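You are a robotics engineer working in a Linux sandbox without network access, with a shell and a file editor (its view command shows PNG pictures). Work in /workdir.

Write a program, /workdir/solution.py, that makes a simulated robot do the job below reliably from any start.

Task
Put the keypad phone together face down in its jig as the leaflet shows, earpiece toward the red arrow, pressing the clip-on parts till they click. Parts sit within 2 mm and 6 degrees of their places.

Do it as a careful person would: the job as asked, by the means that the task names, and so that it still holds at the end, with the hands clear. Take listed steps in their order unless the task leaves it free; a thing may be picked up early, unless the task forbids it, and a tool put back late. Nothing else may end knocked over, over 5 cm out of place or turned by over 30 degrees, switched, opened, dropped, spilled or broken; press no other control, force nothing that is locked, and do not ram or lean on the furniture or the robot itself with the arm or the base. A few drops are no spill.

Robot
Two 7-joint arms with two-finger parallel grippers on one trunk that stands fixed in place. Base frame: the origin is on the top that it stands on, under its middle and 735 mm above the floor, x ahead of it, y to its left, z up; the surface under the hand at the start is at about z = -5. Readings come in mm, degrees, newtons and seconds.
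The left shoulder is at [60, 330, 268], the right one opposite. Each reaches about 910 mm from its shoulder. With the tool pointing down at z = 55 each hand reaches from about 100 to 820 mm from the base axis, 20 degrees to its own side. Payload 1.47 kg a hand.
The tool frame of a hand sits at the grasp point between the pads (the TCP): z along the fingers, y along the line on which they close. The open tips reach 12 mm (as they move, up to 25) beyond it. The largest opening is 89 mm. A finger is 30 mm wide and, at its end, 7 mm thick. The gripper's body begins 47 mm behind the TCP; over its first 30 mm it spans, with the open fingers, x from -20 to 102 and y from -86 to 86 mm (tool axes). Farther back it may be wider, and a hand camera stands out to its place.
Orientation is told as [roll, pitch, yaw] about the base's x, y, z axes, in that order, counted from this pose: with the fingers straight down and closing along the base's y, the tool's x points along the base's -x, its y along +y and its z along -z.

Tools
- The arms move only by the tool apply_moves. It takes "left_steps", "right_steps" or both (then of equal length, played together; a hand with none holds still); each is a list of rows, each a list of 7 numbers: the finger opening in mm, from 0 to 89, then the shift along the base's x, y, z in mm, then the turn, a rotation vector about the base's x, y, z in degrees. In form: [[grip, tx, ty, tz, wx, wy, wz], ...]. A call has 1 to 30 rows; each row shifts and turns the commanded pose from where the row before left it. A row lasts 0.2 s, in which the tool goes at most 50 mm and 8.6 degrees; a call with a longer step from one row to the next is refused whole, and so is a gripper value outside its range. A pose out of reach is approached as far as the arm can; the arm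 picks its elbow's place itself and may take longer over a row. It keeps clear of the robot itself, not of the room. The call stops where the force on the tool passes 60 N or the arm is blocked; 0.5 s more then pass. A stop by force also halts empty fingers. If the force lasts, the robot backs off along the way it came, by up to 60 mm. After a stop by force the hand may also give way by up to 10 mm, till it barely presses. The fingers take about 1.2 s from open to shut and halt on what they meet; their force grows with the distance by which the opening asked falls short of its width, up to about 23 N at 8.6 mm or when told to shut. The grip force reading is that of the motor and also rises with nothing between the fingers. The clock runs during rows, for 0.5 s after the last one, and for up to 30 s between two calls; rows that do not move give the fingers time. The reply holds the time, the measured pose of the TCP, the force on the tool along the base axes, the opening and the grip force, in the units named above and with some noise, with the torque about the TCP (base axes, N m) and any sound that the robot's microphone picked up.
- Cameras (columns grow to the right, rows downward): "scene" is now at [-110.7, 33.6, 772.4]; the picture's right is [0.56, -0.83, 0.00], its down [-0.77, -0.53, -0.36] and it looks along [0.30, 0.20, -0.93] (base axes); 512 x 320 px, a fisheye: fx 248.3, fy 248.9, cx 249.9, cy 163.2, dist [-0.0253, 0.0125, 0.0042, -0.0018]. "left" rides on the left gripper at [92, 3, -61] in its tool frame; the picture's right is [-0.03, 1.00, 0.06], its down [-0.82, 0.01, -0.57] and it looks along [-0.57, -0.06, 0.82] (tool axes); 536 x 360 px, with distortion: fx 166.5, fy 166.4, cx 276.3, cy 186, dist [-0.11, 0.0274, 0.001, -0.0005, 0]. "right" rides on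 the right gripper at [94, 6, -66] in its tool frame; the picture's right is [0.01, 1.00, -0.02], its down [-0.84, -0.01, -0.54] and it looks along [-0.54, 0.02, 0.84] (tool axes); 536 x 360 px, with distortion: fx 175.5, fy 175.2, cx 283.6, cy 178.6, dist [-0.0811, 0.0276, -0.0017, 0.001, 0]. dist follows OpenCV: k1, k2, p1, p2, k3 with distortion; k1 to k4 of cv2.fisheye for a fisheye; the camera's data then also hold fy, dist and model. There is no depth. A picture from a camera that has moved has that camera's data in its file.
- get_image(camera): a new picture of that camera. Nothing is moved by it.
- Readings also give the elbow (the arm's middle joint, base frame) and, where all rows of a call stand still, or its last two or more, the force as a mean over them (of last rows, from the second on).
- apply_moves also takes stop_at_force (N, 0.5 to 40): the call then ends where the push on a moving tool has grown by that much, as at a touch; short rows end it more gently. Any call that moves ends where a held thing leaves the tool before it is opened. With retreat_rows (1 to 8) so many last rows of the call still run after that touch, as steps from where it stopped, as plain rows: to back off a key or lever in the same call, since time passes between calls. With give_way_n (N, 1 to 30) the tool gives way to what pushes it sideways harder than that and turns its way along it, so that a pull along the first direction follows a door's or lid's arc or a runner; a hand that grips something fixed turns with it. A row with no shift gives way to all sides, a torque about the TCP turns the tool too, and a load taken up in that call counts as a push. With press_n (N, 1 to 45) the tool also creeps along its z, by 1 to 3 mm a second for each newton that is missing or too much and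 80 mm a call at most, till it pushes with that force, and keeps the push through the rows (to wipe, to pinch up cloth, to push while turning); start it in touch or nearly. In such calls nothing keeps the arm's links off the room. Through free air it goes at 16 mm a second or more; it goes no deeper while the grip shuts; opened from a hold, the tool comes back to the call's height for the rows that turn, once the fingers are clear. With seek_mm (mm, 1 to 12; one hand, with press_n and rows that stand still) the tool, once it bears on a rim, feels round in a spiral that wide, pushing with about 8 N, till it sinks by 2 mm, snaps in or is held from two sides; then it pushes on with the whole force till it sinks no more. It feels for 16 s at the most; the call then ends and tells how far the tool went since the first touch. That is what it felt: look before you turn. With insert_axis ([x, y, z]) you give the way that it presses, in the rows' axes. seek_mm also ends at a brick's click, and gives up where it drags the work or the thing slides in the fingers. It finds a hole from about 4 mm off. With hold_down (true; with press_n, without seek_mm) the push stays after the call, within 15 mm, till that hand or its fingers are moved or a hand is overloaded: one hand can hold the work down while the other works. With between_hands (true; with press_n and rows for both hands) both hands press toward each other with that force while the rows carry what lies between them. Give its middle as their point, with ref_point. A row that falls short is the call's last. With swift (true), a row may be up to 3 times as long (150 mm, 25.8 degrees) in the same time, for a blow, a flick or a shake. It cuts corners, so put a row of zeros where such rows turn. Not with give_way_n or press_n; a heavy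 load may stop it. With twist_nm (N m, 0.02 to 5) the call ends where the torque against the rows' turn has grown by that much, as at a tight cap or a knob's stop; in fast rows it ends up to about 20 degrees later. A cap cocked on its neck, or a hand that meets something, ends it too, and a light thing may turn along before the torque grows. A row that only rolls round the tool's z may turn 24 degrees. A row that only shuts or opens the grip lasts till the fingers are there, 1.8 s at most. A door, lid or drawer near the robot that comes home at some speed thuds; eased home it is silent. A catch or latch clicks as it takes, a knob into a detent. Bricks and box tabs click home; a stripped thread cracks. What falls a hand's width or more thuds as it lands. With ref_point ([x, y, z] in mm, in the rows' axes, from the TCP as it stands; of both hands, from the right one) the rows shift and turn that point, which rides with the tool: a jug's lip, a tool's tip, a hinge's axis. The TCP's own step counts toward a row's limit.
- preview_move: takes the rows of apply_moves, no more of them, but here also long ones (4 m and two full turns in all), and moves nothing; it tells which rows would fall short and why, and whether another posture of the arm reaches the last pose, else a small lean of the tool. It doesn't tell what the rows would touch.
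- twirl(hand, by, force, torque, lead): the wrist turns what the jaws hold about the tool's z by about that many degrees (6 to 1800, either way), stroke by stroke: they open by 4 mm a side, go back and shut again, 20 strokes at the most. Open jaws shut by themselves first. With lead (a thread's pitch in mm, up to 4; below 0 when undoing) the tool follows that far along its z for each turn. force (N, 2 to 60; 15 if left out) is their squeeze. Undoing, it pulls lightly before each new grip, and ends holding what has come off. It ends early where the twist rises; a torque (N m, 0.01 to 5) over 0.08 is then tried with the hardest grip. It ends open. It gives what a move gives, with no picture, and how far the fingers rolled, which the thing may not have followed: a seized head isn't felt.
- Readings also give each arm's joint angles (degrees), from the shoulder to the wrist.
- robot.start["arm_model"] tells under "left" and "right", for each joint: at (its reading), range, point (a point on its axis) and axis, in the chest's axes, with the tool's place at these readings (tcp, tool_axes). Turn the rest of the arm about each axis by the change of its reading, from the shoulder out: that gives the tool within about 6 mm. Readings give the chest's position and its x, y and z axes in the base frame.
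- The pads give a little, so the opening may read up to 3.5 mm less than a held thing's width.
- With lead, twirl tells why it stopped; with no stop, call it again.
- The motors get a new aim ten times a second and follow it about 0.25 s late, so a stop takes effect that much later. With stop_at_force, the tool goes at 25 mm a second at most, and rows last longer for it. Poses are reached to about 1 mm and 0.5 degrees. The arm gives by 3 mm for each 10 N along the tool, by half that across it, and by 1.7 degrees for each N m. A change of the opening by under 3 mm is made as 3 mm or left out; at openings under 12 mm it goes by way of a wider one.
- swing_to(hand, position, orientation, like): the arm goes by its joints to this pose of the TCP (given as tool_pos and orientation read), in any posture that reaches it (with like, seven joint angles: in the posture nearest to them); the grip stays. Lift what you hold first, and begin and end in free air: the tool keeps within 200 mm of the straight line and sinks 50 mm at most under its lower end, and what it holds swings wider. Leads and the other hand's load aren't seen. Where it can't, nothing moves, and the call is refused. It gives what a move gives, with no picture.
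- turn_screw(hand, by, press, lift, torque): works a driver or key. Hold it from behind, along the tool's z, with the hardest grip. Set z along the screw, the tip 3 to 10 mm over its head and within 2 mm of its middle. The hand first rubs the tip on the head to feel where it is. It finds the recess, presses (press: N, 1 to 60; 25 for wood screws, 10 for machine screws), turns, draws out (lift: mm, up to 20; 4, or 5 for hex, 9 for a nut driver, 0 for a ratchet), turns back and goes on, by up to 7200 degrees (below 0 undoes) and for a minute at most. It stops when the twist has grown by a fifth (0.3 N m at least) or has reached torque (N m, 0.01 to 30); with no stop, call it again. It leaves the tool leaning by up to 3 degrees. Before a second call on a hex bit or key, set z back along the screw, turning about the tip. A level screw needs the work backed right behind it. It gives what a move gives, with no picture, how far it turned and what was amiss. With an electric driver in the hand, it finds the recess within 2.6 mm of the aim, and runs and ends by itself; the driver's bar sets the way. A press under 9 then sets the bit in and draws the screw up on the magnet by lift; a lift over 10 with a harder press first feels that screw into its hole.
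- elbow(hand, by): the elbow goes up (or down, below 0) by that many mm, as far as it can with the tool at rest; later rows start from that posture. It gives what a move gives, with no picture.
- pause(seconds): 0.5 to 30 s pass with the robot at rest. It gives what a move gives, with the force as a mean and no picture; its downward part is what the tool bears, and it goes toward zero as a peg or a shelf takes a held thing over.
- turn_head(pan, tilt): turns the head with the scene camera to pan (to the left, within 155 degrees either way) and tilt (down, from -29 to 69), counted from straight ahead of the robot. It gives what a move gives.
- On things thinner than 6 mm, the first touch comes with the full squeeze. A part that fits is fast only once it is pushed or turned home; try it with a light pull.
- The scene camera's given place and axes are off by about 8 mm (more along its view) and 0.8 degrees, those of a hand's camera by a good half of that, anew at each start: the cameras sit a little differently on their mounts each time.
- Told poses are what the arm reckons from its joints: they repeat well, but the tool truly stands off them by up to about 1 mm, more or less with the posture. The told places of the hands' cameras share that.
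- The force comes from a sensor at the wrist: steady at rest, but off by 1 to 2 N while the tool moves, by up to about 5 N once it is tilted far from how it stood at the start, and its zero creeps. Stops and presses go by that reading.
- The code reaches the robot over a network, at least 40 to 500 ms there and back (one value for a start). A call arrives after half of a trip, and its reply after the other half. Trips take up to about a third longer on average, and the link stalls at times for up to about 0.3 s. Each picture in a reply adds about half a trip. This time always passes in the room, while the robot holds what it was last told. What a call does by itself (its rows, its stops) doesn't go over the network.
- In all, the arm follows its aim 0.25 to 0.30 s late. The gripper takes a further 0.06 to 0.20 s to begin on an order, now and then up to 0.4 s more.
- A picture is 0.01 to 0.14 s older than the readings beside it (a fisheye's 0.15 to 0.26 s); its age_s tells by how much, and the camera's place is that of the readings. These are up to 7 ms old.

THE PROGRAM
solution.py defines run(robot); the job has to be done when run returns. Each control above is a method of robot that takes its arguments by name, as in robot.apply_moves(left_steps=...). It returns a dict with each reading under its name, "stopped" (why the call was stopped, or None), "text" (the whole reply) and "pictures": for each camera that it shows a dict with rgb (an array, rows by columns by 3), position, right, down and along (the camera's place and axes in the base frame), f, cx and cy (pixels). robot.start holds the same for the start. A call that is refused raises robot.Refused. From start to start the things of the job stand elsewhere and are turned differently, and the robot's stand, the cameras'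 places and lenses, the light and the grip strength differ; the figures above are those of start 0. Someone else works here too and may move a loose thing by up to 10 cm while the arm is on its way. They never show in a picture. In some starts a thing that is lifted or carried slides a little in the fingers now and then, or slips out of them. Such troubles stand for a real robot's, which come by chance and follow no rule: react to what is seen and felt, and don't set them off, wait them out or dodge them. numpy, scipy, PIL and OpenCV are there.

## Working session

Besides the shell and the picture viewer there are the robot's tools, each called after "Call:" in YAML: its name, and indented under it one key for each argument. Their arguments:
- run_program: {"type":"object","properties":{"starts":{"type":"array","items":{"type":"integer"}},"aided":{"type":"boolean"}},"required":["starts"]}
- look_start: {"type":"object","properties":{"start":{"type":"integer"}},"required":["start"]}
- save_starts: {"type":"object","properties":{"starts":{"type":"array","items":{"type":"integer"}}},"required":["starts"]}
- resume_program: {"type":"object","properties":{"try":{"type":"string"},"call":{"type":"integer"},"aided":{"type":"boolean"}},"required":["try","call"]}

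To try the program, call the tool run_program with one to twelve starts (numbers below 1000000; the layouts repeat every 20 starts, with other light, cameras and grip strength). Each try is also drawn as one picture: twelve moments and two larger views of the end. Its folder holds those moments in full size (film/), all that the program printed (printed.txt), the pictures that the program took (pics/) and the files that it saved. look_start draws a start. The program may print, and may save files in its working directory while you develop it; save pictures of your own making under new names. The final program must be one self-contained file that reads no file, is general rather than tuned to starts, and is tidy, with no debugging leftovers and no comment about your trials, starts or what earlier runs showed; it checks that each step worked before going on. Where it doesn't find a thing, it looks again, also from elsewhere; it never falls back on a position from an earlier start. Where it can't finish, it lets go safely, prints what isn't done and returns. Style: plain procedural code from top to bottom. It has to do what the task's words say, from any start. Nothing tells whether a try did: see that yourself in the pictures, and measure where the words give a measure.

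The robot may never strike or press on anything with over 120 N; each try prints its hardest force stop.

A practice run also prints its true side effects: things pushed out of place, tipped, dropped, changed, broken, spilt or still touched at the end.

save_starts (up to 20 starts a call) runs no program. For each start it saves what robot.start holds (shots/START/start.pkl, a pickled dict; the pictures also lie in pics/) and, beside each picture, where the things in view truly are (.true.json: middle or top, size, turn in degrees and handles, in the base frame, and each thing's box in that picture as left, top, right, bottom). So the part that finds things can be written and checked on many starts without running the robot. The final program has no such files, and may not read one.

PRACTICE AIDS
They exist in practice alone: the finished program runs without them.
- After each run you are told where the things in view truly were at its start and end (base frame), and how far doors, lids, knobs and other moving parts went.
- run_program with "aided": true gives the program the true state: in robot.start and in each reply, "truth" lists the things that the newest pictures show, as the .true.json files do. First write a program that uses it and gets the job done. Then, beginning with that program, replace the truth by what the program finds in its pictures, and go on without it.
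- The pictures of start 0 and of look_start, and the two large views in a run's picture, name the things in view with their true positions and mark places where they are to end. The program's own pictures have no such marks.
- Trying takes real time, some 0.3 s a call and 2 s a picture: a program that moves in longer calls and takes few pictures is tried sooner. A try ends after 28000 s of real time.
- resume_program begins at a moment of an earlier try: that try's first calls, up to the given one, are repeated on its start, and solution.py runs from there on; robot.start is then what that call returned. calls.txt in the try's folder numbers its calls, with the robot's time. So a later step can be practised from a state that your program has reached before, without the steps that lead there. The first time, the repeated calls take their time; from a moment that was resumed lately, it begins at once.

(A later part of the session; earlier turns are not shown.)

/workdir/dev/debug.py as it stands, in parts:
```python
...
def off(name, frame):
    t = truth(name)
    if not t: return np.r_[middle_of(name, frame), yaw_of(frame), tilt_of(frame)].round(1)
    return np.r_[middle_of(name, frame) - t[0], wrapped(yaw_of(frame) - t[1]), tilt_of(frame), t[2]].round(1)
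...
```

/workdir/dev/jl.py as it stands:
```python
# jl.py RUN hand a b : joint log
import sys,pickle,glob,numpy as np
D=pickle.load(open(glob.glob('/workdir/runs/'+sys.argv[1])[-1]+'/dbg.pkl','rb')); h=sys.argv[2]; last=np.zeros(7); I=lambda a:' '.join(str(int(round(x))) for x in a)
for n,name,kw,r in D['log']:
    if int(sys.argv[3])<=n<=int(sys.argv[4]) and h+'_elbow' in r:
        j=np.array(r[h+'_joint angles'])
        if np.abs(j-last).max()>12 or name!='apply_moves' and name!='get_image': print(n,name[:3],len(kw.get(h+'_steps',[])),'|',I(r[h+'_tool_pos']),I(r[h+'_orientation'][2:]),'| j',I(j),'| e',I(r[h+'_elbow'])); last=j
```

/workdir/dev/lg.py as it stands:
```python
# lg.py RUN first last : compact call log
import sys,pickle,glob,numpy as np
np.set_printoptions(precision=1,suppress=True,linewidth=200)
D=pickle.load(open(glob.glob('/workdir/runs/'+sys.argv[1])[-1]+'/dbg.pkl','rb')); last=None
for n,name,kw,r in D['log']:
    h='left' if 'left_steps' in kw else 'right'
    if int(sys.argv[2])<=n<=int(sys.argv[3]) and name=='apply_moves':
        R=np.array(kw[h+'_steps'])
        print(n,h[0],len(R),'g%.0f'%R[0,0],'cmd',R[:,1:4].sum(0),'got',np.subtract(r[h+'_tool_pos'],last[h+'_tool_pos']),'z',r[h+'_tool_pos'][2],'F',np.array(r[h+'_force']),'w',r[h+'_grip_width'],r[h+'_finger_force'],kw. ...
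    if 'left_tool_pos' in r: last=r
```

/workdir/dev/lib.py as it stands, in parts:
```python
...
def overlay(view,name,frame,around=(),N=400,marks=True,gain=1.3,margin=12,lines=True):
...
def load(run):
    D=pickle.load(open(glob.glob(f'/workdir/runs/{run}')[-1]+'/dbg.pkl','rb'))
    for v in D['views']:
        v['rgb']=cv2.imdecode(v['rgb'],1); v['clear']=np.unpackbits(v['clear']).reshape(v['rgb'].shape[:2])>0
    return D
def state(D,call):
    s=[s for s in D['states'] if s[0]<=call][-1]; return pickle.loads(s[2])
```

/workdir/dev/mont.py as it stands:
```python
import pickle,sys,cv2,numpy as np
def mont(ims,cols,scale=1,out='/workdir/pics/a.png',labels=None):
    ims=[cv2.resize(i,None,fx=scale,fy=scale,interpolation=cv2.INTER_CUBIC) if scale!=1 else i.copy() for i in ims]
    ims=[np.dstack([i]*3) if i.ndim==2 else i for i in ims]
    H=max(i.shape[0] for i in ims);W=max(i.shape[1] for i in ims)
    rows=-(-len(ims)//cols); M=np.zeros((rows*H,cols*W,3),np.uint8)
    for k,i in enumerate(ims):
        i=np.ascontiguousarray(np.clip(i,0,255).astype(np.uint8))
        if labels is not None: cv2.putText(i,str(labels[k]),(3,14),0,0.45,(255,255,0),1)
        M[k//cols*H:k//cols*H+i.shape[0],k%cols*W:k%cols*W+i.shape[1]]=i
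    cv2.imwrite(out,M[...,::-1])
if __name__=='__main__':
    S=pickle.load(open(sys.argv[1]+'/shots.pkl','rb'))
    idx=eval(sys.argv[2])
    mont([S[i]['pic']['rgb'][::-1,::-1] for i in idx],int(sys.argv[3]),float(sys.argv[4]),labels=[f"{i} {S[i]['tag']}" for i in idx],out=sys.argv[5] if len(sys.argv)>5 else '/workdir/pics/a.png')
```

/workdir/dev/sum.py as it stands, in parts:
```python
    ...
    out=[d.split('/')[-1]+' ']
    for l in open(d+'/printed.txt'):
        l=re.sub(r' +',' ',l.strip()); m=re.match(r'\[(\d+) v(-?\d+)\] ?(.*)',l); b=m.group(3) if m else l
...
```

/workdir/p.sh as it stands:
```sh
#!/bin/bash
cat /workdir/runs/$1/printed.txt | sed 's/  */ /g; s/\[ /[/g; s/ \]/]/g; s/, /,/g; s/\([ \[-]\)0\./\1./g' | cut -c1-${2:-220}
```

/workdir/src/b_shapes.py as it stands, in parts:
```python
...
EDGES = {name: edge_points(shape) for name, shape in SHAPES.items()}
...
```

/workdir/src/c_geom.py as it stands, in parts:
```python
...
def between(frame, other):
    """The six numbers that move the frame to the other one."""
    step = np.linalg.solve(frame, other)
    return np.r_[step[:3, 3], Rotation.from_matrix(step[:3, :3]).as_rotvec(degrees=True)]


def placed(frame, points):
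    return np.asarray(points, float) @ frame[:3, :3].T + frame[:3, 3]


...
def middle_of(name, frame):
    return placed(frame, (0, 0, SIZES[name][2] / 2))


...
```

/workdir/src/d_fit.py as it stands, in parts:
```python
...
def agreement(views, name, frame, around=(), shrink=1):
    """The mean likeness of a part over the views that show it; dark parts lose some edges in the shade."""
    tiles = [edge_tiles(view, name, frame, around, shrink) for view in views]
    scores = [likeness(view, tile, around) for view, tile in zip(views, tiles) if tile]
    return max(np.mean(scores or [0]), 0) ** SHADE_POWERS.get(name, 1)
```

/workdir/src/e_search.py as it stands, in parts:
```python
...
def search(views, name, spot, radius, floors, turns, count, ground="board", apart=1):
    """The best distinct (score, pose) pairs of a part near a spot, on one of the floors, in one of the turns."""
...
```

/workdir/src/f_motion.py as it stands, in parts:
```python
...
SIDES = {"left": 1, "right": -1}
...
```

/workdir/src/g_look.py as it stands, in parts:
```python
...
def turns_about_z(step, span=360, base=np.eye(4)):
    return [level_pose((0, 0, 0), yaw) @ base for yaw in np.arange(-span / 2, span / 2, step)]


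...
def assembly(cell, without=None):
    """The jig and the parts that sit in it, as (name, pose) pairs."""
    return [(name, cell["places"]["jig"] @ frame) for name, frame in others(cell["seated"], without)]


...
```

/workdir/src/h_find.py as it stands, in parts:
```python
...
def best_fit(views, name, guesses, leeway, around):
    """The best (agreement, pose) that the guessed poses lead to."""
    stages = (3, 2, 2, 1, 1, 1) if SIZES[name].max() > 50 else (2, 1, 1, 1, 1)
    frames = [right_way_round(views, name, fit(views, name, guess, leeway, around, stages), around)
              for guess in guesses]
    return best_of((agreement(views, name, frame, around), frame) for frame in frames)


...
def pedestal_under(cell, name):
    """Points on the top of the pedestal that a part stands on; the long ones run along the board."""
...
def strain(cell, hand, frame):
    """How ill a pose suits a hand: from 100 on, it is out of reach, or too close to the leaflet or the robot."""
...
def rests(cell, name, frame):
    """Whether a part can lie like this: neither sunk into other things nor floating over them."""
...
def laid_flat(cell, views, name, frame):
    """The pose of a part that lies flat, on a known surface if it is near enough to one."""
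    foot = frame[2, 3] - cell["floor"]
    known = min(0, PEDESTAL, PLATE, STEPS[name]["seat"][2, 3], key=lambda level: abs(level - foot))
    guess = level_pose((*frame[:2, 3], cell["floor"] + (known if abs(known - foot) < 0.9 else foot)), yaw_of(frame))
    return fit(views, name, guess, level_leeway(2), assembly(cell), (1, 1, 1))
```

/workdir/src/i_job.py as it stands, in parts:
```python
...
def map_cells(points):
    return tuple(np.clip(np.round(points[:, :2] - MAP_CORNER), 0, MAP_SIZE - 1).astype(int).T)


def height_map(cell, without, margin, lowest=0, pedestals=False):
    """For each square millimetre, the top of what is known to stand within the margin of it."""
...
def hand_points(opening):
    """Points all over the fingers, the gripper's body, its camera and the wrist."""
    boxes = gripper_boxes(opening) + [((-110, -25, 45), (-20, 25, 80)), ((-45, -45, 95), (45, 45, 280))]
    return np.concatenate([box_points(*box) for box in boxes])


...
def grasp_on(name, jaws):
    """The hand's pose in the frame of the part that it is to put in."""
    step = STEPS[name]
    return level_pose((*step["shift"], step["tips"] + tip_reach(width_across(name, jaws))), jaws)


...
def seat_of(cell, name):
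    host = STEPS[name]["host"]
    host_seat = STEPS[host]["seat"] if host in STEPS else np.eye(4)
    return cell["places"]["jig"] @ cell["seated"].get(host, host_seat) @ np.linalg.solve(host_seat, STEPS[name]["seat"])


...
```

Call:
run_program:
  starts: [200,201,204,206,211,217]

```text
start 200: the program ran to its end; ended at 1019 s after 718 calls; force stops 0; side effects: none; picture: runs/045_start200/film.png
truly, at the start (base frame, mm): front shell middle [300.0, 143.0, 17.0], turned 91.0 degrees; display middle [258.0, 249.0, 15.0], turned 103.0 degrees; keypad middle [333.0, 228.0, 15.0], turned -92.0 degrees; round menu key middle [267.0, 308.0, 15.0], turned -97.0 degrees; green call key middle [322.0, 301.0, 15.0], turned -97.0 degrees; red call key middle [376.0, 295.0, 15.0], turned -97.0 degrees; earpiece middle [398.0, 221.0, 14.0], turned -97.0 degrees; green circuit board middle [258.0, -82.0, 13.0], turned -94.0 degrees; camera middle [378.0, -90.0, 14.0], turned 65.0 degrees; ringer speaker middle [387.0, -163.0, 14.0], turned 68.0 degrees; rear frame middle [250.0, -169.0, 18.0], turned 83.0 degrees; small battery middle [368.0, -246.0, 15.0], turned 7.0 degrees; orange back cover middle [231.0, -251.0, 16.0], turned -96.0 degrees; keypad phone leaflet middle [584.0, -23.0, 128.0], turned -96.0 degrees; phone jig middle [314.0, 25.0, 13.0], turned -97.0 degrees; keypad phone parts board middle [319.0, 25.0, 7.0], turned -97.0 degrees
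truly, at the end (base frame, mm): front shell middle [314.0, 25.0, 25.0], turned -97.0 degrees; camera middle [358.0, 20.0, 32.0], turned 83.0 degrees; rear frame middle [314.0, 25.0, 31.0], turned -97.0 degrees; orange back cover middle [314.0, 25.0, 37.0], turned -97.0 degrees
                                                                                                                                                                                                                                                                                                                                                                                                                                                                                                                                                                                                                                                                                                                                                                                                                                                                                                                                                                                                                                                                                                                                                                                                                                                                                                                                                                                                                                                                                                                                                                                                                                                                                                                                                                                                                                                                                                                                                                                                                                                                                                                                                                                                      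                                                                                                                                                                                                                                                                                                                                                                   real 1315 cpu 53 views 103

start 201: the program ran to its end; ended at 1090 s after 679 calls; force stops 0; side effects: none; picture: runs/045_start201/film.png
truly, at the start (base frame, mm): front shell middle [281.0, 60.0, 16.0], turned 97.0 degrees; display middle [220.0, 140.0, 14.0], turned -81.0 degrees; keypad middle [297.0, 161.0, 14.0], turned -80.0 degrees; round menu key middle [216.0, 225.0, 14.0], turned -85.0 degrees; green call key middle [270.0, 230.0, 14.0], turned -85.0 degrees; red call key middle [325.0, 235.0, 14.0], turned -85.0 degrees; earpiece middle [359.0, 169.0, 13.0], turned 76.0 degrees; green circuit board middle [290.0, -151.0, 13.0], turned -95.0 degrees; camera middle [411.0, -135.0, 14.0], turned 96.0 degrees; ringer speaker middle [426.0, -201.0, 13.0], turned -80.0 degrees; rear frame middle [287.0, -246.0, 17.0], turned 91.0 degrees; small battery middle [437.0, -296.0, 14.0], turned -149.0 degrees; orange back cover middle [292.0, -329.0, 15.0], turned 91.0 degrees; keypad phone leaflet middle [587.0, 9.0, 122.0], turned -84.0 degrees; phone jig middle [321.0, -41.0, 12.0], turned -85.0 degrees; keypad phone parts board middle [326.0, -41.0, 6.0], turned -85.0 degrees
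truly, at the end (base frame, mm): front shell middle [322.0, -42.0, 24.0], turned -85.0 degrees; green circuit board middle [323.0, -42.0, 28.0], turned -85.0 degrees; camera middle [367.0, -38.0, 32.0], turned 95.0 degrees; ringer speaker middle [281.0, -46.0, 31.0], turned -85.0 degrees; rear frame middle [322.0, -42.0, 30.0], turned -85.0 degrees; small battery middle [324.0, -42.0, 35.0], turned -85.0 degrees; orange back cover middle [322.0, -42.0, 36.0], turned -85.0 degrees
                                                                                                                                                                                                                                                                                                                                                                                                                                                                                                                                                                                                                                                                                                                                                                                                                                                                                                                                                                                                                                                                                                                                                                                                                                                                                                                                                                                                                                                                                                                                                                                                                                                                                                                                                                                                                                                                                                                                                                                        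                                                                                                                                                                                                                                                                                                                                                                                                                                                                                                                                                                                  real 1537 cpu 54 views 95

start 204: the program ran to its end; ended at 1547 s after 922 calls; force stops 0; side effects: none; picture: runs/045_start204/film.png
truly, at the start (base frame, mm): front shell middle [275.0, 137.0, 21.0], turned 96.0 degrees; display middle [226.0, 223.0, 19.0], turned -93.0 degrees; keypad middle [301.0, 227.0, 19.0], turned -82.0 degrees; round menu key middle [223.0, 294.0, 19.0], turned -87.0 degrees; green call key middle [278.0, 297.0, 19.0], turned -87.0 degrees; red call key middle [333.0, 299.0, 19.0], turned -87.0 degrees; earpiece middle [364.0, 232.0, 18.0], turned 103.0 degrees; green circuit board middle [279.0, -86.0, 17.0], turned 78.0 degrees; camera middle [398.0, -80.0, 19.0], turned 111.0 degrees; ringer speaker middle [415.0, -146.0, 18.0], turned -113.0 degrees; rear frame middle [284.0, -179.0, 22.0], turned -97.0 degrees; small battery middle [412.0, -239.0, 19.0], turned 177.0 degrees; orange back cover middle [292.0, -271.0, 20.0], turned 92.0 degrees; phone jig middle [315.0, 23.0, 17.0], turned -87.0 degrees; keypad phone leaflet middle [589.0, 36.0, 129.0], turned -89.0 degrees; keypad phone parts board middle [320.0, 23.0, 11.0], turned -87.0 degrees
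truly, at the end (base frame, mm): front shell middle [316.0, 22.0, 29.0], turned -87.0 degrees; camera middle [361.0, 25.0, 37.0], turned 94.0 degrees; ringer speaker middle [274.0, 20.0, 36.0], turned 93.0 degrees; rear frame middle [316.0, 22.0, 35.0], turned -87.0 degrees; orange back cover middle [316.0, 22.0, 41.0], turned -87.0 degrees
                                                                                                                                                                                                                                                                                                                                                                                                                                                                                                                                                                                                                                                                                                                                                                                                                                                                                                                                                                                                                                                                                                                                                                                                                                                                                                                                                                                                                                                                                                                                                                                                                                                                                                                                                                                                                                                                                                                                                                                                                                                                                                                                      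                                                                                                                                                                                                                                                                                                                                                                                                                                   real 2042 cpu 88 views 134

start 206: the program ran to its end; ended at 1184 s after 498 calls; force stops 0; side effects: none; picture: runs/045_start206/film.png
truly, at the start (base frame, mm): front shell middle [264.0, 106.0, 12.0], turned 96.0 degrees; display middle [220.0, 196.0, 10.0], turned 20.0 degrees; keypad middle [299.0, 190.0, 10.0], turned -80.0 degrees; round menu key middle [218.0, 255.0, 10.0], turned -85.0 degrees; green call key middle [273.0, 259.0, 10.0], turned -85.0 degrees; red call key middle [328.0, 264.0, 10.0], turned -85.0 degrees; earpiece middle [365.0, 197.0, 9.0], turned -97.0 degrees; green circuit board middle [289.0, -128.0, 8.0], turned -81.0 degrees; camera middle [410.0, -110.0, 10.0], turned -85.0 degrees; ringer speaker middle [424.0, -175.0, 9.0], turned -74.0 degrees; rear frame middle [298.0, -215.0, 13.0], turned -99.0 degrees; small battery middle [437.0, -266.0, 10.0], turned 29.0 degrees; orange back cover middle [306.0, -303.0, 11.0], turned 95.0 degrees; phone jig middle [321.0, -12.0, 8.0], turned -85.0 degrees; keypad phone parts board middle [326.0, -12.0, 2.0], turned -85.0 degrees; keypad phone leaflet middle [599.0, -10.0, 116.0], turned -87.0 degrees
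truly, at the end (base frame, mm): front shell middle [264.0, 105.0, 12.0], turned 96.0 degrees; display middle [220.0, 196.0, 10.0], turned 20.0 degrees; keypad middle [299.0, 190.0, 10.0], turned -80.0 degrees; earpiece middle [365.0, 197.0, 9.0], turned -97.0 degrees; green circuit board middle [289.0, -128.0, 8.0], turned -81.0 degrees; camera middle [410.0, -110.0, 10.0], turned -85.0 degrees; ringer speaker middle [424.0, -175.0, 9.0], turned -74.0 degrees; rear frame middle [299.0, -215.0, 13.0], turned -99.0 degrees; small battery middle [437.0, -266.0, 10.0], turned 29.0 degrees; orange back cover middle [306.0, -303.0, 11.0], turned 95.0 degrees
                                                                                                                                                                                                                                                                                                                                                                                                                                                                                                                                                                                                                                                                                                                                                                                                                                                                                                                                                                                                                                                                                                                                                                                                                                                                                                                                                                                                                                                                                                                                                                                                                                                                                                                                                                                                       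                                                                                                                                                                                                                                                                                                                                                                                                                                                                                                                                                                                                                                                                                                                                                                 real 1218 cpu 371 views 122

start 211: the program ran to its end; ended at 786 s after 498 calls; force stops 0; side effects: none; picture: runs/045_start211/film.png
truly, at the start (base frame, mm): front shell middle [308.0, 104.0, 14.0], turned 101.0 degrees; display middle [259.0, 186.0, 12.0], turned -75.0 degrees; keypad middle [322.0, 187.0, 12.0], turned -83.0 degrees; round menu key middle [245.0, 256.0, 12.0], turned -88.0 degrees; green call key middle [300.0, 258.0, 12.0], turned -88.0 degrees; red call key middle [355.0, 259.0, 12.0], turned -88.0 degrees; earpiece middle [385.0, 189.0, 11.0], turned 77.0 degrees; green circuit board middle [298.0, -129.0, 10.0], turned -92.0 degrees; camera middle [416.0, -122.0, 11.0], turned -113.0 degrees; ringer speaker middle [427.0, -191.0, 11.0], turned -83.0 degrees; rear frame middle [289.0, -216.0, 15.0], turned 91.0 degrees; small battery middle [427.0, -274.0, 11.0], turned -11.0 degrees; orange back cover middle [297.0, -308.0, 12.0], turned 96.0 degrees; phone jig middle [333.0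, -16.0, 10.0], turned -88.0 degrees; keypad phone leaflet middle [606.0, -8.0, 115.0], turned -88.0 degrees; keypad phone parts board middle [338.0, -16.0, 4.0], turned -88.0 degrees
truly, at the end (base frame, mm): front shell middle [333.0, -17.0, 22.0], turned -88.0 degrees; display middle [264.0, 187.0, 11.0], turned -90.0 degrees; keypad middle [300.0, -17.0, 20.0], turned -88.0 degrees; round menu key middle [329.0, -17.0, 20.0], turned -88.0 degrees; green call key middle [330.0, -34.0, 20.0], turned -88.0 degrees; red call key middle [329.0, 0.0, 20.0], turned -88.0 degrees; earpiece middle [385.0, 189.0, 11.0], turned 77.0 degrees; green circuit board middle [298.0, -129.0, 10.0], turned -92.0 degrees; camera middle [416.0, -122.0, 11.0], turned -113.0 degrees; ringer speaker middle [427.0, -191.0, 11.0], turned -83.0 degrees; rear frame middle [289.0, -216.0, 15.0], turned 91.0 degrees; small battery middle [427.0, -274.0, 11.0], turned -11.0 degrees; orange back cover middle [297.0, -308.0, 12.0], turned 96.0 degrees; phone jig middle [333.0, -16.0, 10.0], turned -88.0 degrees; keypad phone parts board middle [338.0, -16.0, 4.0], turned -88.0 degrees; keypad phone leaflet middle [606.0, -8.0, 115.0], turned -88.0 degrees
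                                                                                                                                                                                                                                                                                                                                                                                                                                                                                                                                                                                                                                                                                                                                                                                                                                                                                                                                                                                                                                                                                                                                                                                                                                                                                                                                                                                                                                                                                                                                                                                                                                                                                                                                                                                                                                                                                                                                                                                                                                                                                                                                                                                                                                                                                                                                                                                                                                                                                                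                                                                           real 724 cpu 47 views 74

start 217: the program ran to its end; ended at 1381 s after 895 calls; force stops 0; side effects: none; picture: runs/045_start217/film.png
truly, at the start (base frame, mm): front shell middle [309.0, 154.0, 18.0], turned -84.0 degrees; display middle [273.0, 236.0, 17.0], turned -101.0 degrees; keypad middle [348.0, 228.0, 17.0], turned -90.0 degrees; round menu key middle [280.0, 306.0, 17.0], turned -95.0 degrees; green call key middle [334.0, 301.0, 17.0], turned -95.0 degrees; red call key middle [389.0, 296.0, 17.0], turned -95.0 degrees; earpiece middle [413.0, 219.0, 16.0], turned 95.0 degrees; green circuit board middle [287.0, -79.0, 15.0], turned -91.0 degrees; camera middle [403.0, -84.0, 16.0], turned 89.0 degrees; ringer speaker middle [410.0, -158.0, 16.0], turned 82.0 degrees; rear frame middle [275.0, -170.0, 19.0], turned -101.0 degrees; small battery middle [404.0, -246.0, 16.0], turned 142.0 degrees; orange back cover middle [254.0, -264.0, 17.0], turned 86.0 degrees; phone jig middle [333.0, 25.0, 14.0], turned -95.0 degrees; keypad phone leaflet middle [612.0, 62.0, 129.0], turned -96.0 degrees; keypad phone parts board middle [338.0, 24.0, 8.0], turned -95.0 degrees
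truly, at the end (base frame, mm): front shell middle [334.0, 25.0, 26.0], turned -95.0 degrees; rear frame middle [334.0, 25.0, 32.0], turned -95.0 degrees; orange back cover middle [334.0, 25.0, 38.0], turned -95.0 degrees
                                                                                                                                                                                                                                                                                                                                                                                                                                                                                                                                                                                                                                                                                                                                                                                                                                                                                                                                                                                                                                                                                                                                                                                                                                                                                                                                                                                                                                                                                                                                                                                                                                                                                                                                                                                                                                                                                                                                                                                                                                                                                                                                                                                                                                                              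                                                                                                                                                                                                                                                                                                           real 1986 cpu 66 views 121
```

```bash
cd /workdir && ./p.sh 045_start206 150 | head -34; echo ......; ./p.sh 045_start211 150 | sed -n '/== display/,$p' | head -24
```

```text
[0 v-1] == parking
[10 v-1] == looking round
[17 v0] find_jig .93 [322.4 -14.2 2.7 -84.6 .4]
[43 v7] calibrated right [.99 .08 -5.11 -.28 -.36 .4] f 178 blur .4 jig [321.8 -12.5 8.4 -85.2 .] floor -1.1
[43 v7] per view [-.06 -.05 .1] [.14 -.12 .08] [.06 .39 .03] [-. .07 -.01] [-.05 -.13 -.02] [.15 .1 -.1] [.08 .01 -.03]
[61 v11] find_jig .95 [323.9 -14.1 5.1 -85.3 .4]
[84 v18] calibrated left [2.1 2.8 -2.37 -.04 .19 -.33] f 165 blur .8 jig [322. -12.5 9. -84.9 .] floor -.5
[84 v18] per view [.06 .14 -.05] [.02 -.11 .01] [. .15 .01] [-.04 -.1 .02] [.12 .06 .11] [-.01 -.24 .02] [-.23 -.07 .01]
[90 v21] survey front s .91,red cal .98,green c .90,round m .97,keypad .93,display .93,earpiec .91,circuit .90,ringer .98,camera .96,rear fr .84,batte
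[90 v21] == front shell
[95 v23] check left jig .90 [-.2 .1 -.3 .1]
[101 v25] near .62 [264.5 105.6 12.6 96.3 .4]
[101 v25] locate front shell left .62 [264.5 105.6 12.6 96.3 .4] foot 8.19 
[110 v27] near .62 [264.6 105.4 12.8 96.3 .5]
[110 v27] locate front shell left .62 [264.6 105.3 12.9 96.2 .7] foot 8.41 
[110 v27] slide front shell jut -43 [-. .]
[115 v27] slid [-.5 .5 -.1] [-1.5 1. 3.2] 
[122 v29] check left jig .90 [.3 -.1 -.1 -.1]
[128 v31] near .61 [264.7 105.2 12.6 96.3 .3]
[128 v31] locate front shell left .61 [264.7 105.2 12.6 96.2 .3] foot 8.23 
[134 v33] near .62 [264.8 105.1 12.7 96.3 .4]
[134 v33] locate front shell left .62 [264.8 105.1 12.7 96.3 .4] foot 8.33 
[134 v33] slide front shell jut -43 [-. -.]
[139 v33] slid [.5 -.2 -.1] [-.1 -.3 2.8] 
[146 v35] check left jig .90 [. -. .1 .]
[152 v37] near .61 [264.4 105.5 12.7 96.2 .3]
[152 v37] locate front shell left .61 [302.8 65.8 24.6 98.9 28.4] foot 20.75 .9 
[156 v39] near .54 [318.3 62.9 24.1 -83.8 28.2]
[156 v39] locate front shell left .58 [264.3 105.5 12.6 96.1 .5] foot 8.13 
[162 v41] near .61 [264.5 105.5 12.6 96.3 .3]
[162 v41] locate front shell left .61 [264.5 105.5 12.6 96.3 .3] foot 8.13 
[168 v43] near .62 [264.6 105.3 12.9 96.3 .6]
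[168 v43] locate front shell left .62 [264.6 105.3 12.8 96.3 .6] foot 8.35 
[168 v43] slide front shell jut -43 [-. .]
......
[387 v63] == display
[394 v65] locate display left .76 [259.6 186.7 13. -74.8 .8] foot 9.42 
display: stopped in row 1 (left hand): the held thing left the tool; the commanded pose is now the measured one
[413 v67] check left jig .87 [-.2 .3 -. -.1]
[420 v69] near .73 [261.5 184.3 12. -74.2 19.6]
[420 v69] locate display left .74 [260.9 184.4 11.3 -75. 19.1] foot 7.97 
[420 v69] lay out display left cost 7 width 46 depth 14.9 tilt 7
[428 v69] grip left 45.9 [.7 -. .5] 1.0
[428 v69] set down display [-205. -71.] pitch 18 cost -14
[440 v69] straighten left -41 -19 -> [4. -8.] [. -.2 -.4] 
[445 v71] check left jig .86 [. . .1 -.1]
[452 v73] near .73 [263.3 187.7 10.5 -90.2 22.6]
[452 v73] locate display left .74 [263.1 187.9 10.5 -90.5 21.2] foot 7.07 
[452 v73] seat green call key .67 gap 205
[452 v73] lay out display left cost 8 width 46 depth 14.5 tilt 1
[458 v73] grip left 45.9 [-.3 .3 .4] 1.0
[458 v73] set down display [-205. -82.] pitch 21 cost -4
display: the left hand fell short of its aim
display: the left hand fell short of its aim
display: the left hand fell short of its aim
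display: the left hand fell short of its aim
display: the left hand fell short of its aim
display: the left hand fell short of its aim
display: the left hand fell short of its aim
```

```bash
cd /workdir && python3 dev/sum.py '045_start2[01][0147]' 330 85 | grep -v "back c\|parkin" | awk '/start211/{s=1} /start217/{s=0} !s'
```

```text
045_start200 
7 v-1 lookin: <cal .73 [314.6 25.6 14.5 -96.9 .3]> <cal .73 [314.6 28.6 14.5 -96.9 .3]> <cal .79 [307.6 27. 8. -97.1 .7]> survey() 
284 v51 keypad: <straighten left 41 23 -> [1. 1.] [-. -.4 -.1]> c L.93 g s(.92 .91) d*5:3.3 L.9 p.4 
045_start201 
522 v77 rear f: c R.79 g s(.87 .39 SLID -.1 . -4.6 . -. .1) d1.5 R.94 p1.4 SNAP F33.9 p.8 
045_start204 
262 v45 keypad: <straighten left 43 24 -> [1. 1.] [.4 .3 -.5]> c L.93 g s(.96 .9) d3.1 d3. L.86 p-.1 
314 v52 displa: c R.91 <seat green call key .69 gap 206> g s(.93 .78) d*3:.8 R.91 p-. 
473 v71 ringer: c R.98 g SLIP c R.96 R.96 lay(35 30 5.0 0) g setdown(0 cost 22) c R.74 R.59 c L.61 L.67 L.64 survey(ringer .98) <straighten left 43 23 -> [2. 1.] [-.1 .4 .]> c L.97 g s(.87 .68) d1.1 L.85 p1.4 SNAP F12.2 p. 
669 v108 camera: L.94 g s(.92 .69) d1.2 L.87 g s(.92 .81) d1.4 d1.6 L.87 p1.4 SNAP F28.3 p.3 
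045_start217 
134 v28 red ca: L.94 g s(.81 .9) d.2 L.9 lay(13 13 3.3 10) g setdown(163 cost 17) <straighten left 13 70 -> [13. 70.] [.2 .5 -.1]> <straighten left 15 53 -> [-29. 29.] [.3 .3 -.1]> c R.94 lay(16 12 7.5 2) g setdown(-9 cost 28) c R.96 g s(.75 .72) d-. R.95 p-.3 
462 v70 earpie: L.93 g SLIP c L.94 g s(.73 .78) d.3 c R.87 <seat display .69 gap 24> <seat keypad .69 gap 85> p.1 
713 v103 batter: c R.97 g s(.87 .86) d*12:6.2 R.76 g s(.91 .92) d2.3 R.83 p1.8 SNAP F34. p.7 
```

```bash
cd /workdir && python3 dev/lg.py 045_start211 395 408 130; python3 dev/lg.py 045_start211 459 466 260;  python3 dev/jl.py 045_start211 left 458 464; ./p.sh 045_start211 120 | tail -8
```

```text
395 l 2 g51 cmd [ 0.   0.  12.5] got [-0.1 -0.1 12.6] z 70.6 F [ 0.1 -0.7 -0.7] w 50.7 0.1  
396 l 3 g51 cmd [ 2.2 -0.2  0. ] got [ 2.6 -0.3 -0.3] z 70.3 F [ 0.3 -0.7 -0.5] w 50.7 0.1  
397 l 3 g51 cmd [  0.   0. -16.] got [ -0.3   0.2 -15.8] z 54.5 F [ 0.3 -0.5 -0.4] w 50.7 0.0  
398 l 8 g51 cmd [  0.   -0.  -17.9] got [  0.2  -0.1 -17.7] z 36.8 F [ 0.4 -0.6 -0.4] w 50.7 0.0 4 
399 l 1 g51 cmd [-0.2 -0.4  2.8] got [-0.2  0.2  2. ] z 38.8 F [ 0.2 -0.5 -0.7] w 50.7 0.1  
400 l 2 g51 cmd [ 0.  -0.1 -3. ] got [ 0.1 -0.2 -2. ] z 36.8 F [ 0.4 -0.5 -0.7] w 50.7 0.1 4 
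401 l 1 g51 cmd [-0.1 -0.4  2.8] got [-0.8 -1.2  1.9] z 38.7 F [ 0.3 -0.4 -0.8] w 50.7 0.0  
402 l 2 g51 cmd [ 0.  0. -3.] got [ 0.4  0.  -2.3] z 36.4 F [ 0.3 -0.8 -0.8] w 50.7 0.0 4 
403 l 1 g35 cmd [0. 0. 0.] got [ 0.4 -0.2  3.2] z 39.6 F [-0.5 -0.6  1. ] w 34.7 1.2  stopped in row 1 (left hand): the held thing left the tool; the commanded pose is now the measured one
404 l 3 g89 cmd [ 0.   0.  32.4] got [-0.5  0.1 32.2] z 71.8 F [ 0.3 -0.7 -0.6] w 88.7 0.2  
405 l 4 g89 cmd [  29.8 -135.5    0. ] got [  30.5 -135.4    0.5] z 72.3 F [ 0.7 -0.8 -0.7] w 88.7 0.0  
406 l 1 g89 cmd [0.  0.  5.6] got [0.  0.1 4.9] z 77.2 F [ 0.3 -0.7 -0.7] w 88.7 0.0  
408 l 2 g89 cmd [-0.4 -0.2 -5.4] got [-0.9 -0.7 -5.3] z 72.1 F [ 0.6 -0.8 -0.4] w 88.7 0.1  
459 l 4 g35 cmd [ 0.   0.  12.6] got [-0.4  0.  12.7] z 42.9 F [ 0.4 -0.6 -0.4] w 45.9 27.9 6 
460 l 3 g35 cmd [-10.   -1.3  -0.1] got [-9.8 -1.6  0. ] z 42.9 F [ 0.2 -0.7 -0.5] w 45.9 27.6  
461 l 1 g35 cmd [ 0.   0.  -0.3] got [0.2 0.  0. ] z 42.9 F [ 0.3 -0.6 -0.7] w 45.9 27.8 6 
462 l 5 g35 cmd [-0.1  0.1 -3.8] got [-0.4  0.  -3.7] z 39.2 F [ 0.3 -0.6 -0.3] w 45.9 28.1  
463 l 16 g35 cmd [  0.    0.  -24.2] got [  0.2   0.3 -12.1] z 27.1 F [ 0.5 -0.2 -0.2] w 45.9 27.8 4 stopped in row 10 (left hand): the force on the tool changed by as much as was asked; the commanded pose now lies on the row's line, as far along as the tool got
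464 l 1 g35 cmd [0. 0. 1.] got [-0.2  0.   0.9] z 28.0 F [ 0.6 -0.8 -0.2] w 45.9 27.4  
465 l 1 g52 cmd [0. 0. 0.] got [ 0.  -0.1  0. ] z 28.0 F [ 0.6 -0.8 -0.3] w 52.0 0.1  
466 l 4 g52 cmd [ 0.   0.  15.9] got [ 0.5  0.  16.2] z 44.2 F [ 0.2 -0.8 -0.6] w 52.0 0.1  
458 app 2 | 254 188 30 180 | j 40 -18 -4 175 -4 23 39 | e 33 357 563
462 app 5 | 243 186 39 -178 | j 79 -38 -50 180 -85 40 109 | e 70 489 520
Giving up (display: no success in 16 attempts).
Not put in: display,earpiece,circuit board,ringer speaker,camera,rear frame,battery,back cover
[492 v73] == parking
parking: the left hand fell short of its aim
parking: the left hand fell short of its aim
parking: the left hand fell short of its aim
The hands could not be taken clear.
 real 724 cpu 47 views 74
```

```bash
cd /workdir && cat > /tmp/a.py <<'EOF'
exec(open('/workdir/dev/lib.py').read())
D=load('045_start206'); cell=state(D,100); n='front shell'; v=D['views'][27]; cell['places'][n]=laid_flat(cell,D['views'][26:28],n,v['scene'][-1][1]); cell['pedestals'][n]=pedestal_under(cell,n)
for hand in SIDES:
  for jaws in (90,270):
    fr=cell['places'][n]; goal=fr@grasp_on(n,jaws); H=height_map(cell,n,2,pedestals=True); P=placed(goal,hand_points(58)); c=P[:,2]-H[map_cells(P)]
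    print(hand,jaws,[round(strain(cell,hand,p@grasp_on(n,jaws))) for p in (fr,seat_of(cell,n))],c.min(),P[c.argmin()],placed(np.linalg.inv(cell['places']['jig']),P[c.argmin()]))
for k,F in cell['places'].items(): print(k,off(k,F),end='; ')
ims=[]
for i in (24,25,26,27):
    v=D['views'][i]; print(agreement([v],n,cell['places'][n],assembly(cell))); ims+=[overlay(v,n,cell['places'][n],[],N=300,lines=0,gain=1.3,margin=25,marks=False)]
D=load('045_start211')
for i in (64,65,68,69):
    v=D['views'][i]; S=v.get('scene') or D['views'][i+1]['scene']; ims+=[overlay(v,*S[-1],S[:-1],N=300,lines=i%2,gain=1.1,margin=25,marks=False)]
mont(ims,4)
EOF
python3 /tmp/a.py
```

```text
left 90 [7, 10] -3.861132182414778 [282.89  76.83   8.63] [-92.42 -31.     9.08]
left 270 [7, 9] -3.861132182414778 [282.89  76.83   8.63] [-92.42 -31.     9.08]
right 90 [10, 10] -3.861132182414778 [282.89  76.83   8.63] [-92.42 -31.     9.08]
right 270 [11, 9] -3.861132182414778 [282.89  76.83   8.63] [-92.42 -31.     9.08]
jig [322.  -12.5   9.  -84.9   0. ]; front shell [264.7 105.3  12.8  96.1   0. ]; red call key [328.7 264.5   8.8 -84.5   0.4]; green call key [275.  258.1  14.8   4.9   0.4]; round menu key [219.  254.   11.9   0.6   0.2]; keypad [298.6 192.2   9.5 -80.1   0.5]; display [219.8 195.6  10.7  20.1   1. ]; earpiece [364.4 196.   11.  -99.2   0.5]; circuit board [ 288.8 -128.2    8.   -80.6    0.2]; ringer speaker [ 424.5 -175.1    8.4  -74.5    0.9]; camera [ 410.7 -110.6    9.1    8.5    0.7]; rear frame [266.3 104.9  11.1  96.2   0.3]; battery [ 438.  -266.4    9.4   28.8    0.3]; back cover [ 305.9 -303.    10.9   94.8    0.2]; 0.8838747
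0.8631789
0.9019879
0.907951
```

View /workdir/pics/a.png

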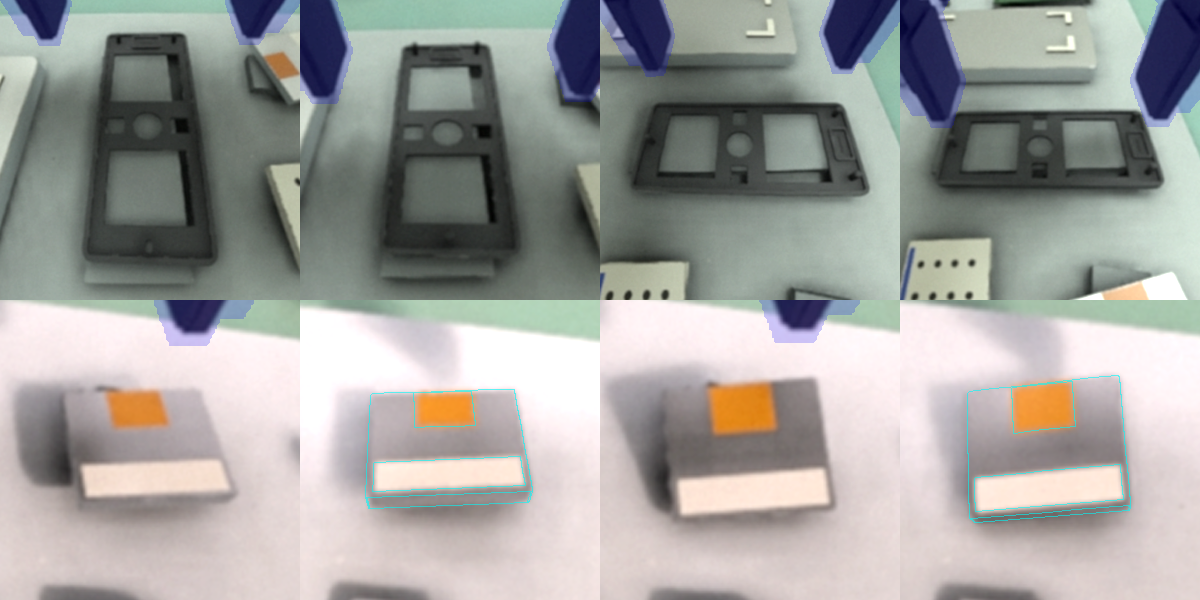

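```bash
cd /workdir && cat > /tmp/a.py <<'EOF'
import pickle,numpy as np
D=pickle.load(open('/workdir/runs/045_start211/dbg.pkl','rb'))
for n,name,kw,r in D['log']:
    if n in (428,430,432,436,437,438,439,440,458,459,460,462,463,466,467,468,469):
        s=np.sum(kw.get('left_steps',[[0]*7]),0)[1:].round()
        print(n,name[:3],s,np.round(r['left_tool_pos']),np.round(r['left_orientation']),np.round(r['left_joint angles']).astype(int))
    if n==467: print([l[:330] for l in r['text'].split('\n') if 'reach' in l])
EOF
python3 /tmp/a.py
```

```text
428 app [0. 0. 0. 0. 0. 0.] [261. 182.  28.] [  -7.    0. -167.] [ 37 -12   2 168  -9  29  60]
430 app [ -7.   4.  -2.  -7.  -1. -11.] [254. 186.  39.] [  -0.   -0. -178.] [ 40 -20  -5 175  -4  26  41]
432 app [  0.   0.  -0.   0. -18.  -0.] [254. 187.  38.] [   0.   18. -178.] [ 40 -24 -10 181 -60  15  89]
436 app [ 0.  0. 16.  0.  0.  0.] [254. 187.  45.] [   0.   18. -178.] [ 47 -28 -17 181 -60  20  88]
437 app [ 0.  0. 25.  0.  0.  0.] [254. 187.  70.] [   0.   18. -178.] [ 63 -43 -33 181 -60  38  86]
438 app [  34. -136.    1.   -0.   12.   -0.] [288.  50.  71.] [   0.    6. -179.] [ 92  -7 -41 154 -19  29  68]
439 app [ 0.  0. 17.  0. -0.  0.] [288.  51.  89.] [   0.    6. -179.] [ 94 -11 -43 153 -22  34  71]
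440 swi [0 0 0 0 0 0] [288.  51.  88.] [  -0.    6. -179.] [ 48  -8   4 153  -8  32  61]
458 app [0. 0. 0. 0. 0. 0.] [254. 188.  30.] [ -0.  -0. 180.] [ 40 -18  -4 175  -4  23  39]
459 app [ 0.  0. 13. -0.  0.  0.] [253. 188.  43.] [ -0.  -0. 180.] [ 40 -22  -4 174  -4  28  38]
460 app [-10.  -1.  -0.  -1.  -0.   2.] [244. 186.  43.] [  -0.    0. -178.] [ 40 -24  -3 176  -3  28  42]
462 app [ -0.   0.  -4.   1. -21.   0.] [243. 186.  39.] [   0.   21. -178.] [ 79 -38 -50 180 -85  40 109]
463 app [  0.   0. -24.   0.   0.   0.] [244. 186.  27.] [   0.   21. -178.] [ 81 -31 -53 179 -91  35 115]
466 app [ 0.  0. 16.  0.  0.  0.] [244. 186.  44.] [   0.   21. -178.] [ 90 -54 -64 181 -90  57 108]
467 app [ 0.  0. 26.  0.  0.  0.] [244. 186.  44.] [   0.   21. -178.] [ 90 -54 -64 181 -90  57 108]
["left hand out of reach, approached as far as the arm can: row 1 (row 1: the arm would meet the robot's body; short by 9.0 mm and 0.0 degrees)"]
468 app [-0.  0. -0.  0. -0. -0.] [244. 186.  44.] [   0.   21. -178.] [ 90 -54 -64 181 -90  57 108]
469 app [ 0.  0. 16. -0.  0.  0.] [244. 186.  44.] [   0.   21. -178.] [ 90 -54 -64 181 -90  57 108]
```

```bash
cd /workdir && ./p.sh 045_start217 130 | sed -n '/== red/,/== green/p' | grep "locate\|near" | head -6; ./p.sh 045_start204 130 | sed -n '/set down ringer/,/survey/p' | grep -v check | head -8;  ./p.sh 045_start204 130 | grep "locate ringer" | tail -2; cat > /tmp/a.py <<'EOF'
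exec(open('/workdir/dev/lib.py').read())
ims=[]
for run,n,ks in (('045_start217','red call key',(2,3)),('044_start119','red call key',(2,3)),('045_start204','ringer speaker',(3,4))):
    D=load(run); I=[i for i,v in enumerate(D['views']) if v.get('scene') and v['scene'][-1][0]==n]
    for k in ks:
        i=I[k]; S=D['views'][i]['scene']; m=20 if 'key' in n else 110
        ims+=[overlay(D['views'][j],*S[-1],S[:-1],N=210,lines=l,gain=1.3,margin=m,marks=False) for j,l in ((i-1,0),(i,0),(i,1))]
mont(ims,6)
EOF
python3 /tmp/a.py
```

```text
[146 v30] locate red call key left .94 [389.7 296.3 16.5 -94.9 .4] foot 7.6 
[173 v33] near .65 [331.9 43. 24.8 -94.5 4.3]
[173 v33] locate red call key left .9 [331.7 44.1 26. -5.6 7.1] foot 24.17 -1.0 jig .72 [.3 .5 .4 .]
[218 v37] near .36 [438.7 86.1 24.8 8.1 72.3]
[218 v37] locate red call key right .94 [439.6 85. 9.2 -92.1 9.3] foot -.05 
[245 v41] locate red call key right .96 [442.8 113.5 9.2 -95.2 4.9] foot .2 
[526 v81] set down ringer speaker [-92. 100.] pitch 0 cost 22
[546 v85] near .5 [410.2 127.4 10.5 2.6 3.2]
[546 v85] locate ringer speaker right .74 [341. 147. 20.7 -82.5 71.6] foot 11.8 .3 
[552 v87] near .57 [335.7 148.2 20.4 -81.9 71.9]
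[552 v87] locate ringer speaker right .59 [306.7 210.6 15.4 -83.2 55.] foot 8.92 -.6 
[578 v91] near .25 [306.5 216.7 9.5 -85.3 53.2]
[578 v91] locate ringer speaker left .61 [334.6 140.2 8.4 -45.8 79.1] foot .29 .2 
[584 v93] near .67 [334.2 138.9 8.3 -65.8 78.6]
[631 v105] locate ringer speaker left .97 [414.5 199.8 10.8 -28.7 .5] foot .41 
[659 v108] locate ringer speaker left .85 [273.8 20.5 38.6 -85.8 1.3] foot 28.18 jig .81 [.6 -.2 .2 -.5]
```

View /workdir/pics/a.png

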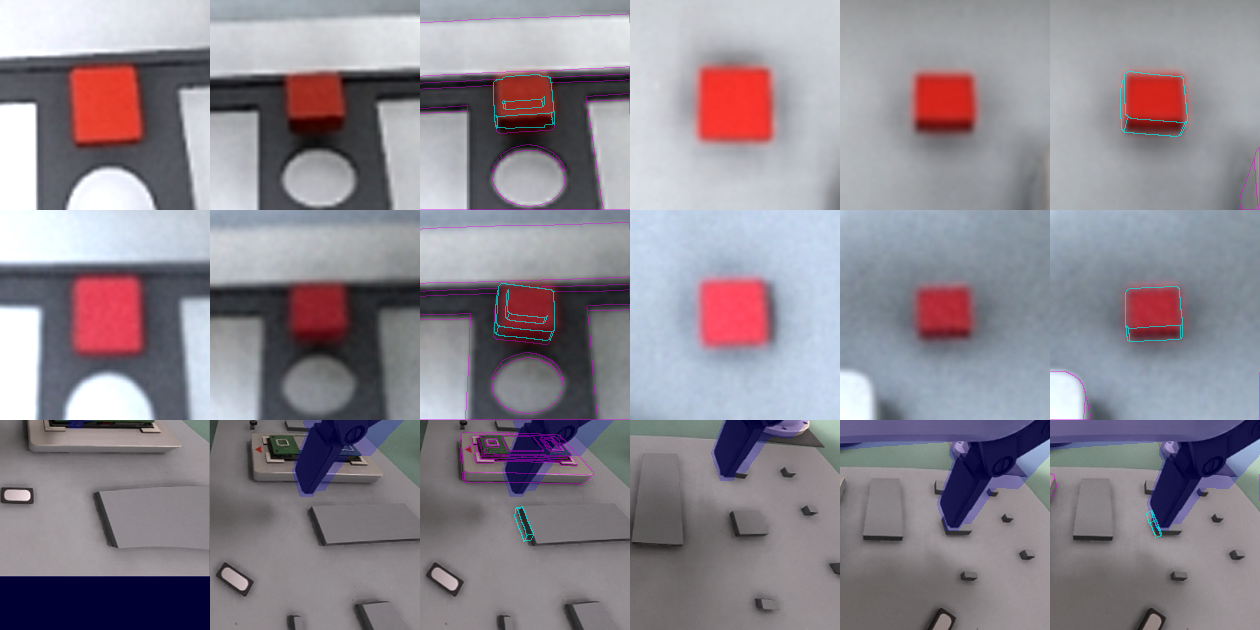

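```bash
cd /workdir && grep -H "locate \(red\|green\|round\)" runs/0[2-4]*/printed.txt | grep -E " 1[678][0-9]\. *\]" | sed 's/  */ /g; s/runs.//; s/printed.txt//' | cut -c1-150 | head -24; cat > /tmp/a.py <<'EOF'
exec(open('/workdir/dev/lib.py').read())
D=load('045_start217'); cell=state(D,170); n='red call key'; V=D['views'][32:34]; last=V[1]['last']; cell['places']['jig']=V[1]['scene'][0][1]
spot, floor = middle_of(n, last), placed(last, EDGES[n])[:, 2].min()
s,F=best_fit(V,n,[g for _,g in search(V, n, spot, 10, [floor], turns_about_z(3, 12, last), 1)],(4,4,4,3,3,8),assembly(cell)); print(s,rests(cell,n,F),between(seat_of(cell,n),F))
EOF
python3 /tmp/a.py
```

```text
0.9337293 False [ 0.02  0.22 -0.73  0.73 -3.94  0.71]
```

```bash
cd /workdir && grep -H "locate \(red\|green\|round\)" runs/0[0-4]*/printed.txt | sed 's/  */ /g; s/runs.//; s/.printed.txt//' | awk -F'[][]' '{n=split($4,a," "); if (n==6 && a[6]+0>30) print}' | cut -c1-130 | head -20; cat dev/drop.py
```

```text
030_start50:[214 v53] locate red call key left 0.91 [ 0. 0.3 0. -71.5 89.8 90. ] foot 5.28 -0.0 
030_start50:[220 v55] locate red call key left 0.86 [ 0.3 0.1 0.5 -136.9 86.2 90. ] foot 5.46 0.1 
041_start66:[214 v37] locate red call key left 0.96 [ 1.1 0.2 0.6 -171.2 89. 90. ] foot 6.95 -0.0 

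_carry = carry
DROPPED = set()
def carry(cell, hand, goal):
    name = cell["load"][0]
    rng = DBG.setdefault("rng", np.random.default_rng(int(abs(cell["bench"][0, 3]) * 1000)))
    if name in DROPPED or name in cell.setdefault("dropped", set()) or np.linalg.norm((goal - cell["places"]["jig"])[:2, 3]) > 95:
        return _carry(cell, hand, goal)
    cell["dropped"].add(name)
    if rng.random() < 0.3: return _carry(cell, hand, goal)
    heights, points = height_map(cell, cell["load"][0], 9, PEDESTAL, True), loaded_points(cell, hand)
    start = cell["aim"][hand]
    path = [start, *path_to(cell, hand, start, at_level(goal, start[2, 3]), 70)]
    lifts = [4 - clearance(heights, tool, points) for tool in path]
    path = [raised(tool, max(lift - 3 * max(abs(row - index) - 1, 0) for row, lift in enumerate(lifts))) for index, tool in enumerate(path)]
    lift_load(cell, hand, path[0])
    k = max(1, int((len(path) - 2) * rng.uniform(0.1, 1)))
    follow(cell, hand, path[:k])
    cell["grip"][hand] = opening_of(cell, hand) + 4
    follow(cell, hand, (path + 3 * path[-1:])[k:k + 3])
    set_grip(cell, hand, cell["grip"][hand])
    cell["width"] = 200
    raise Trouble("DROP")
```

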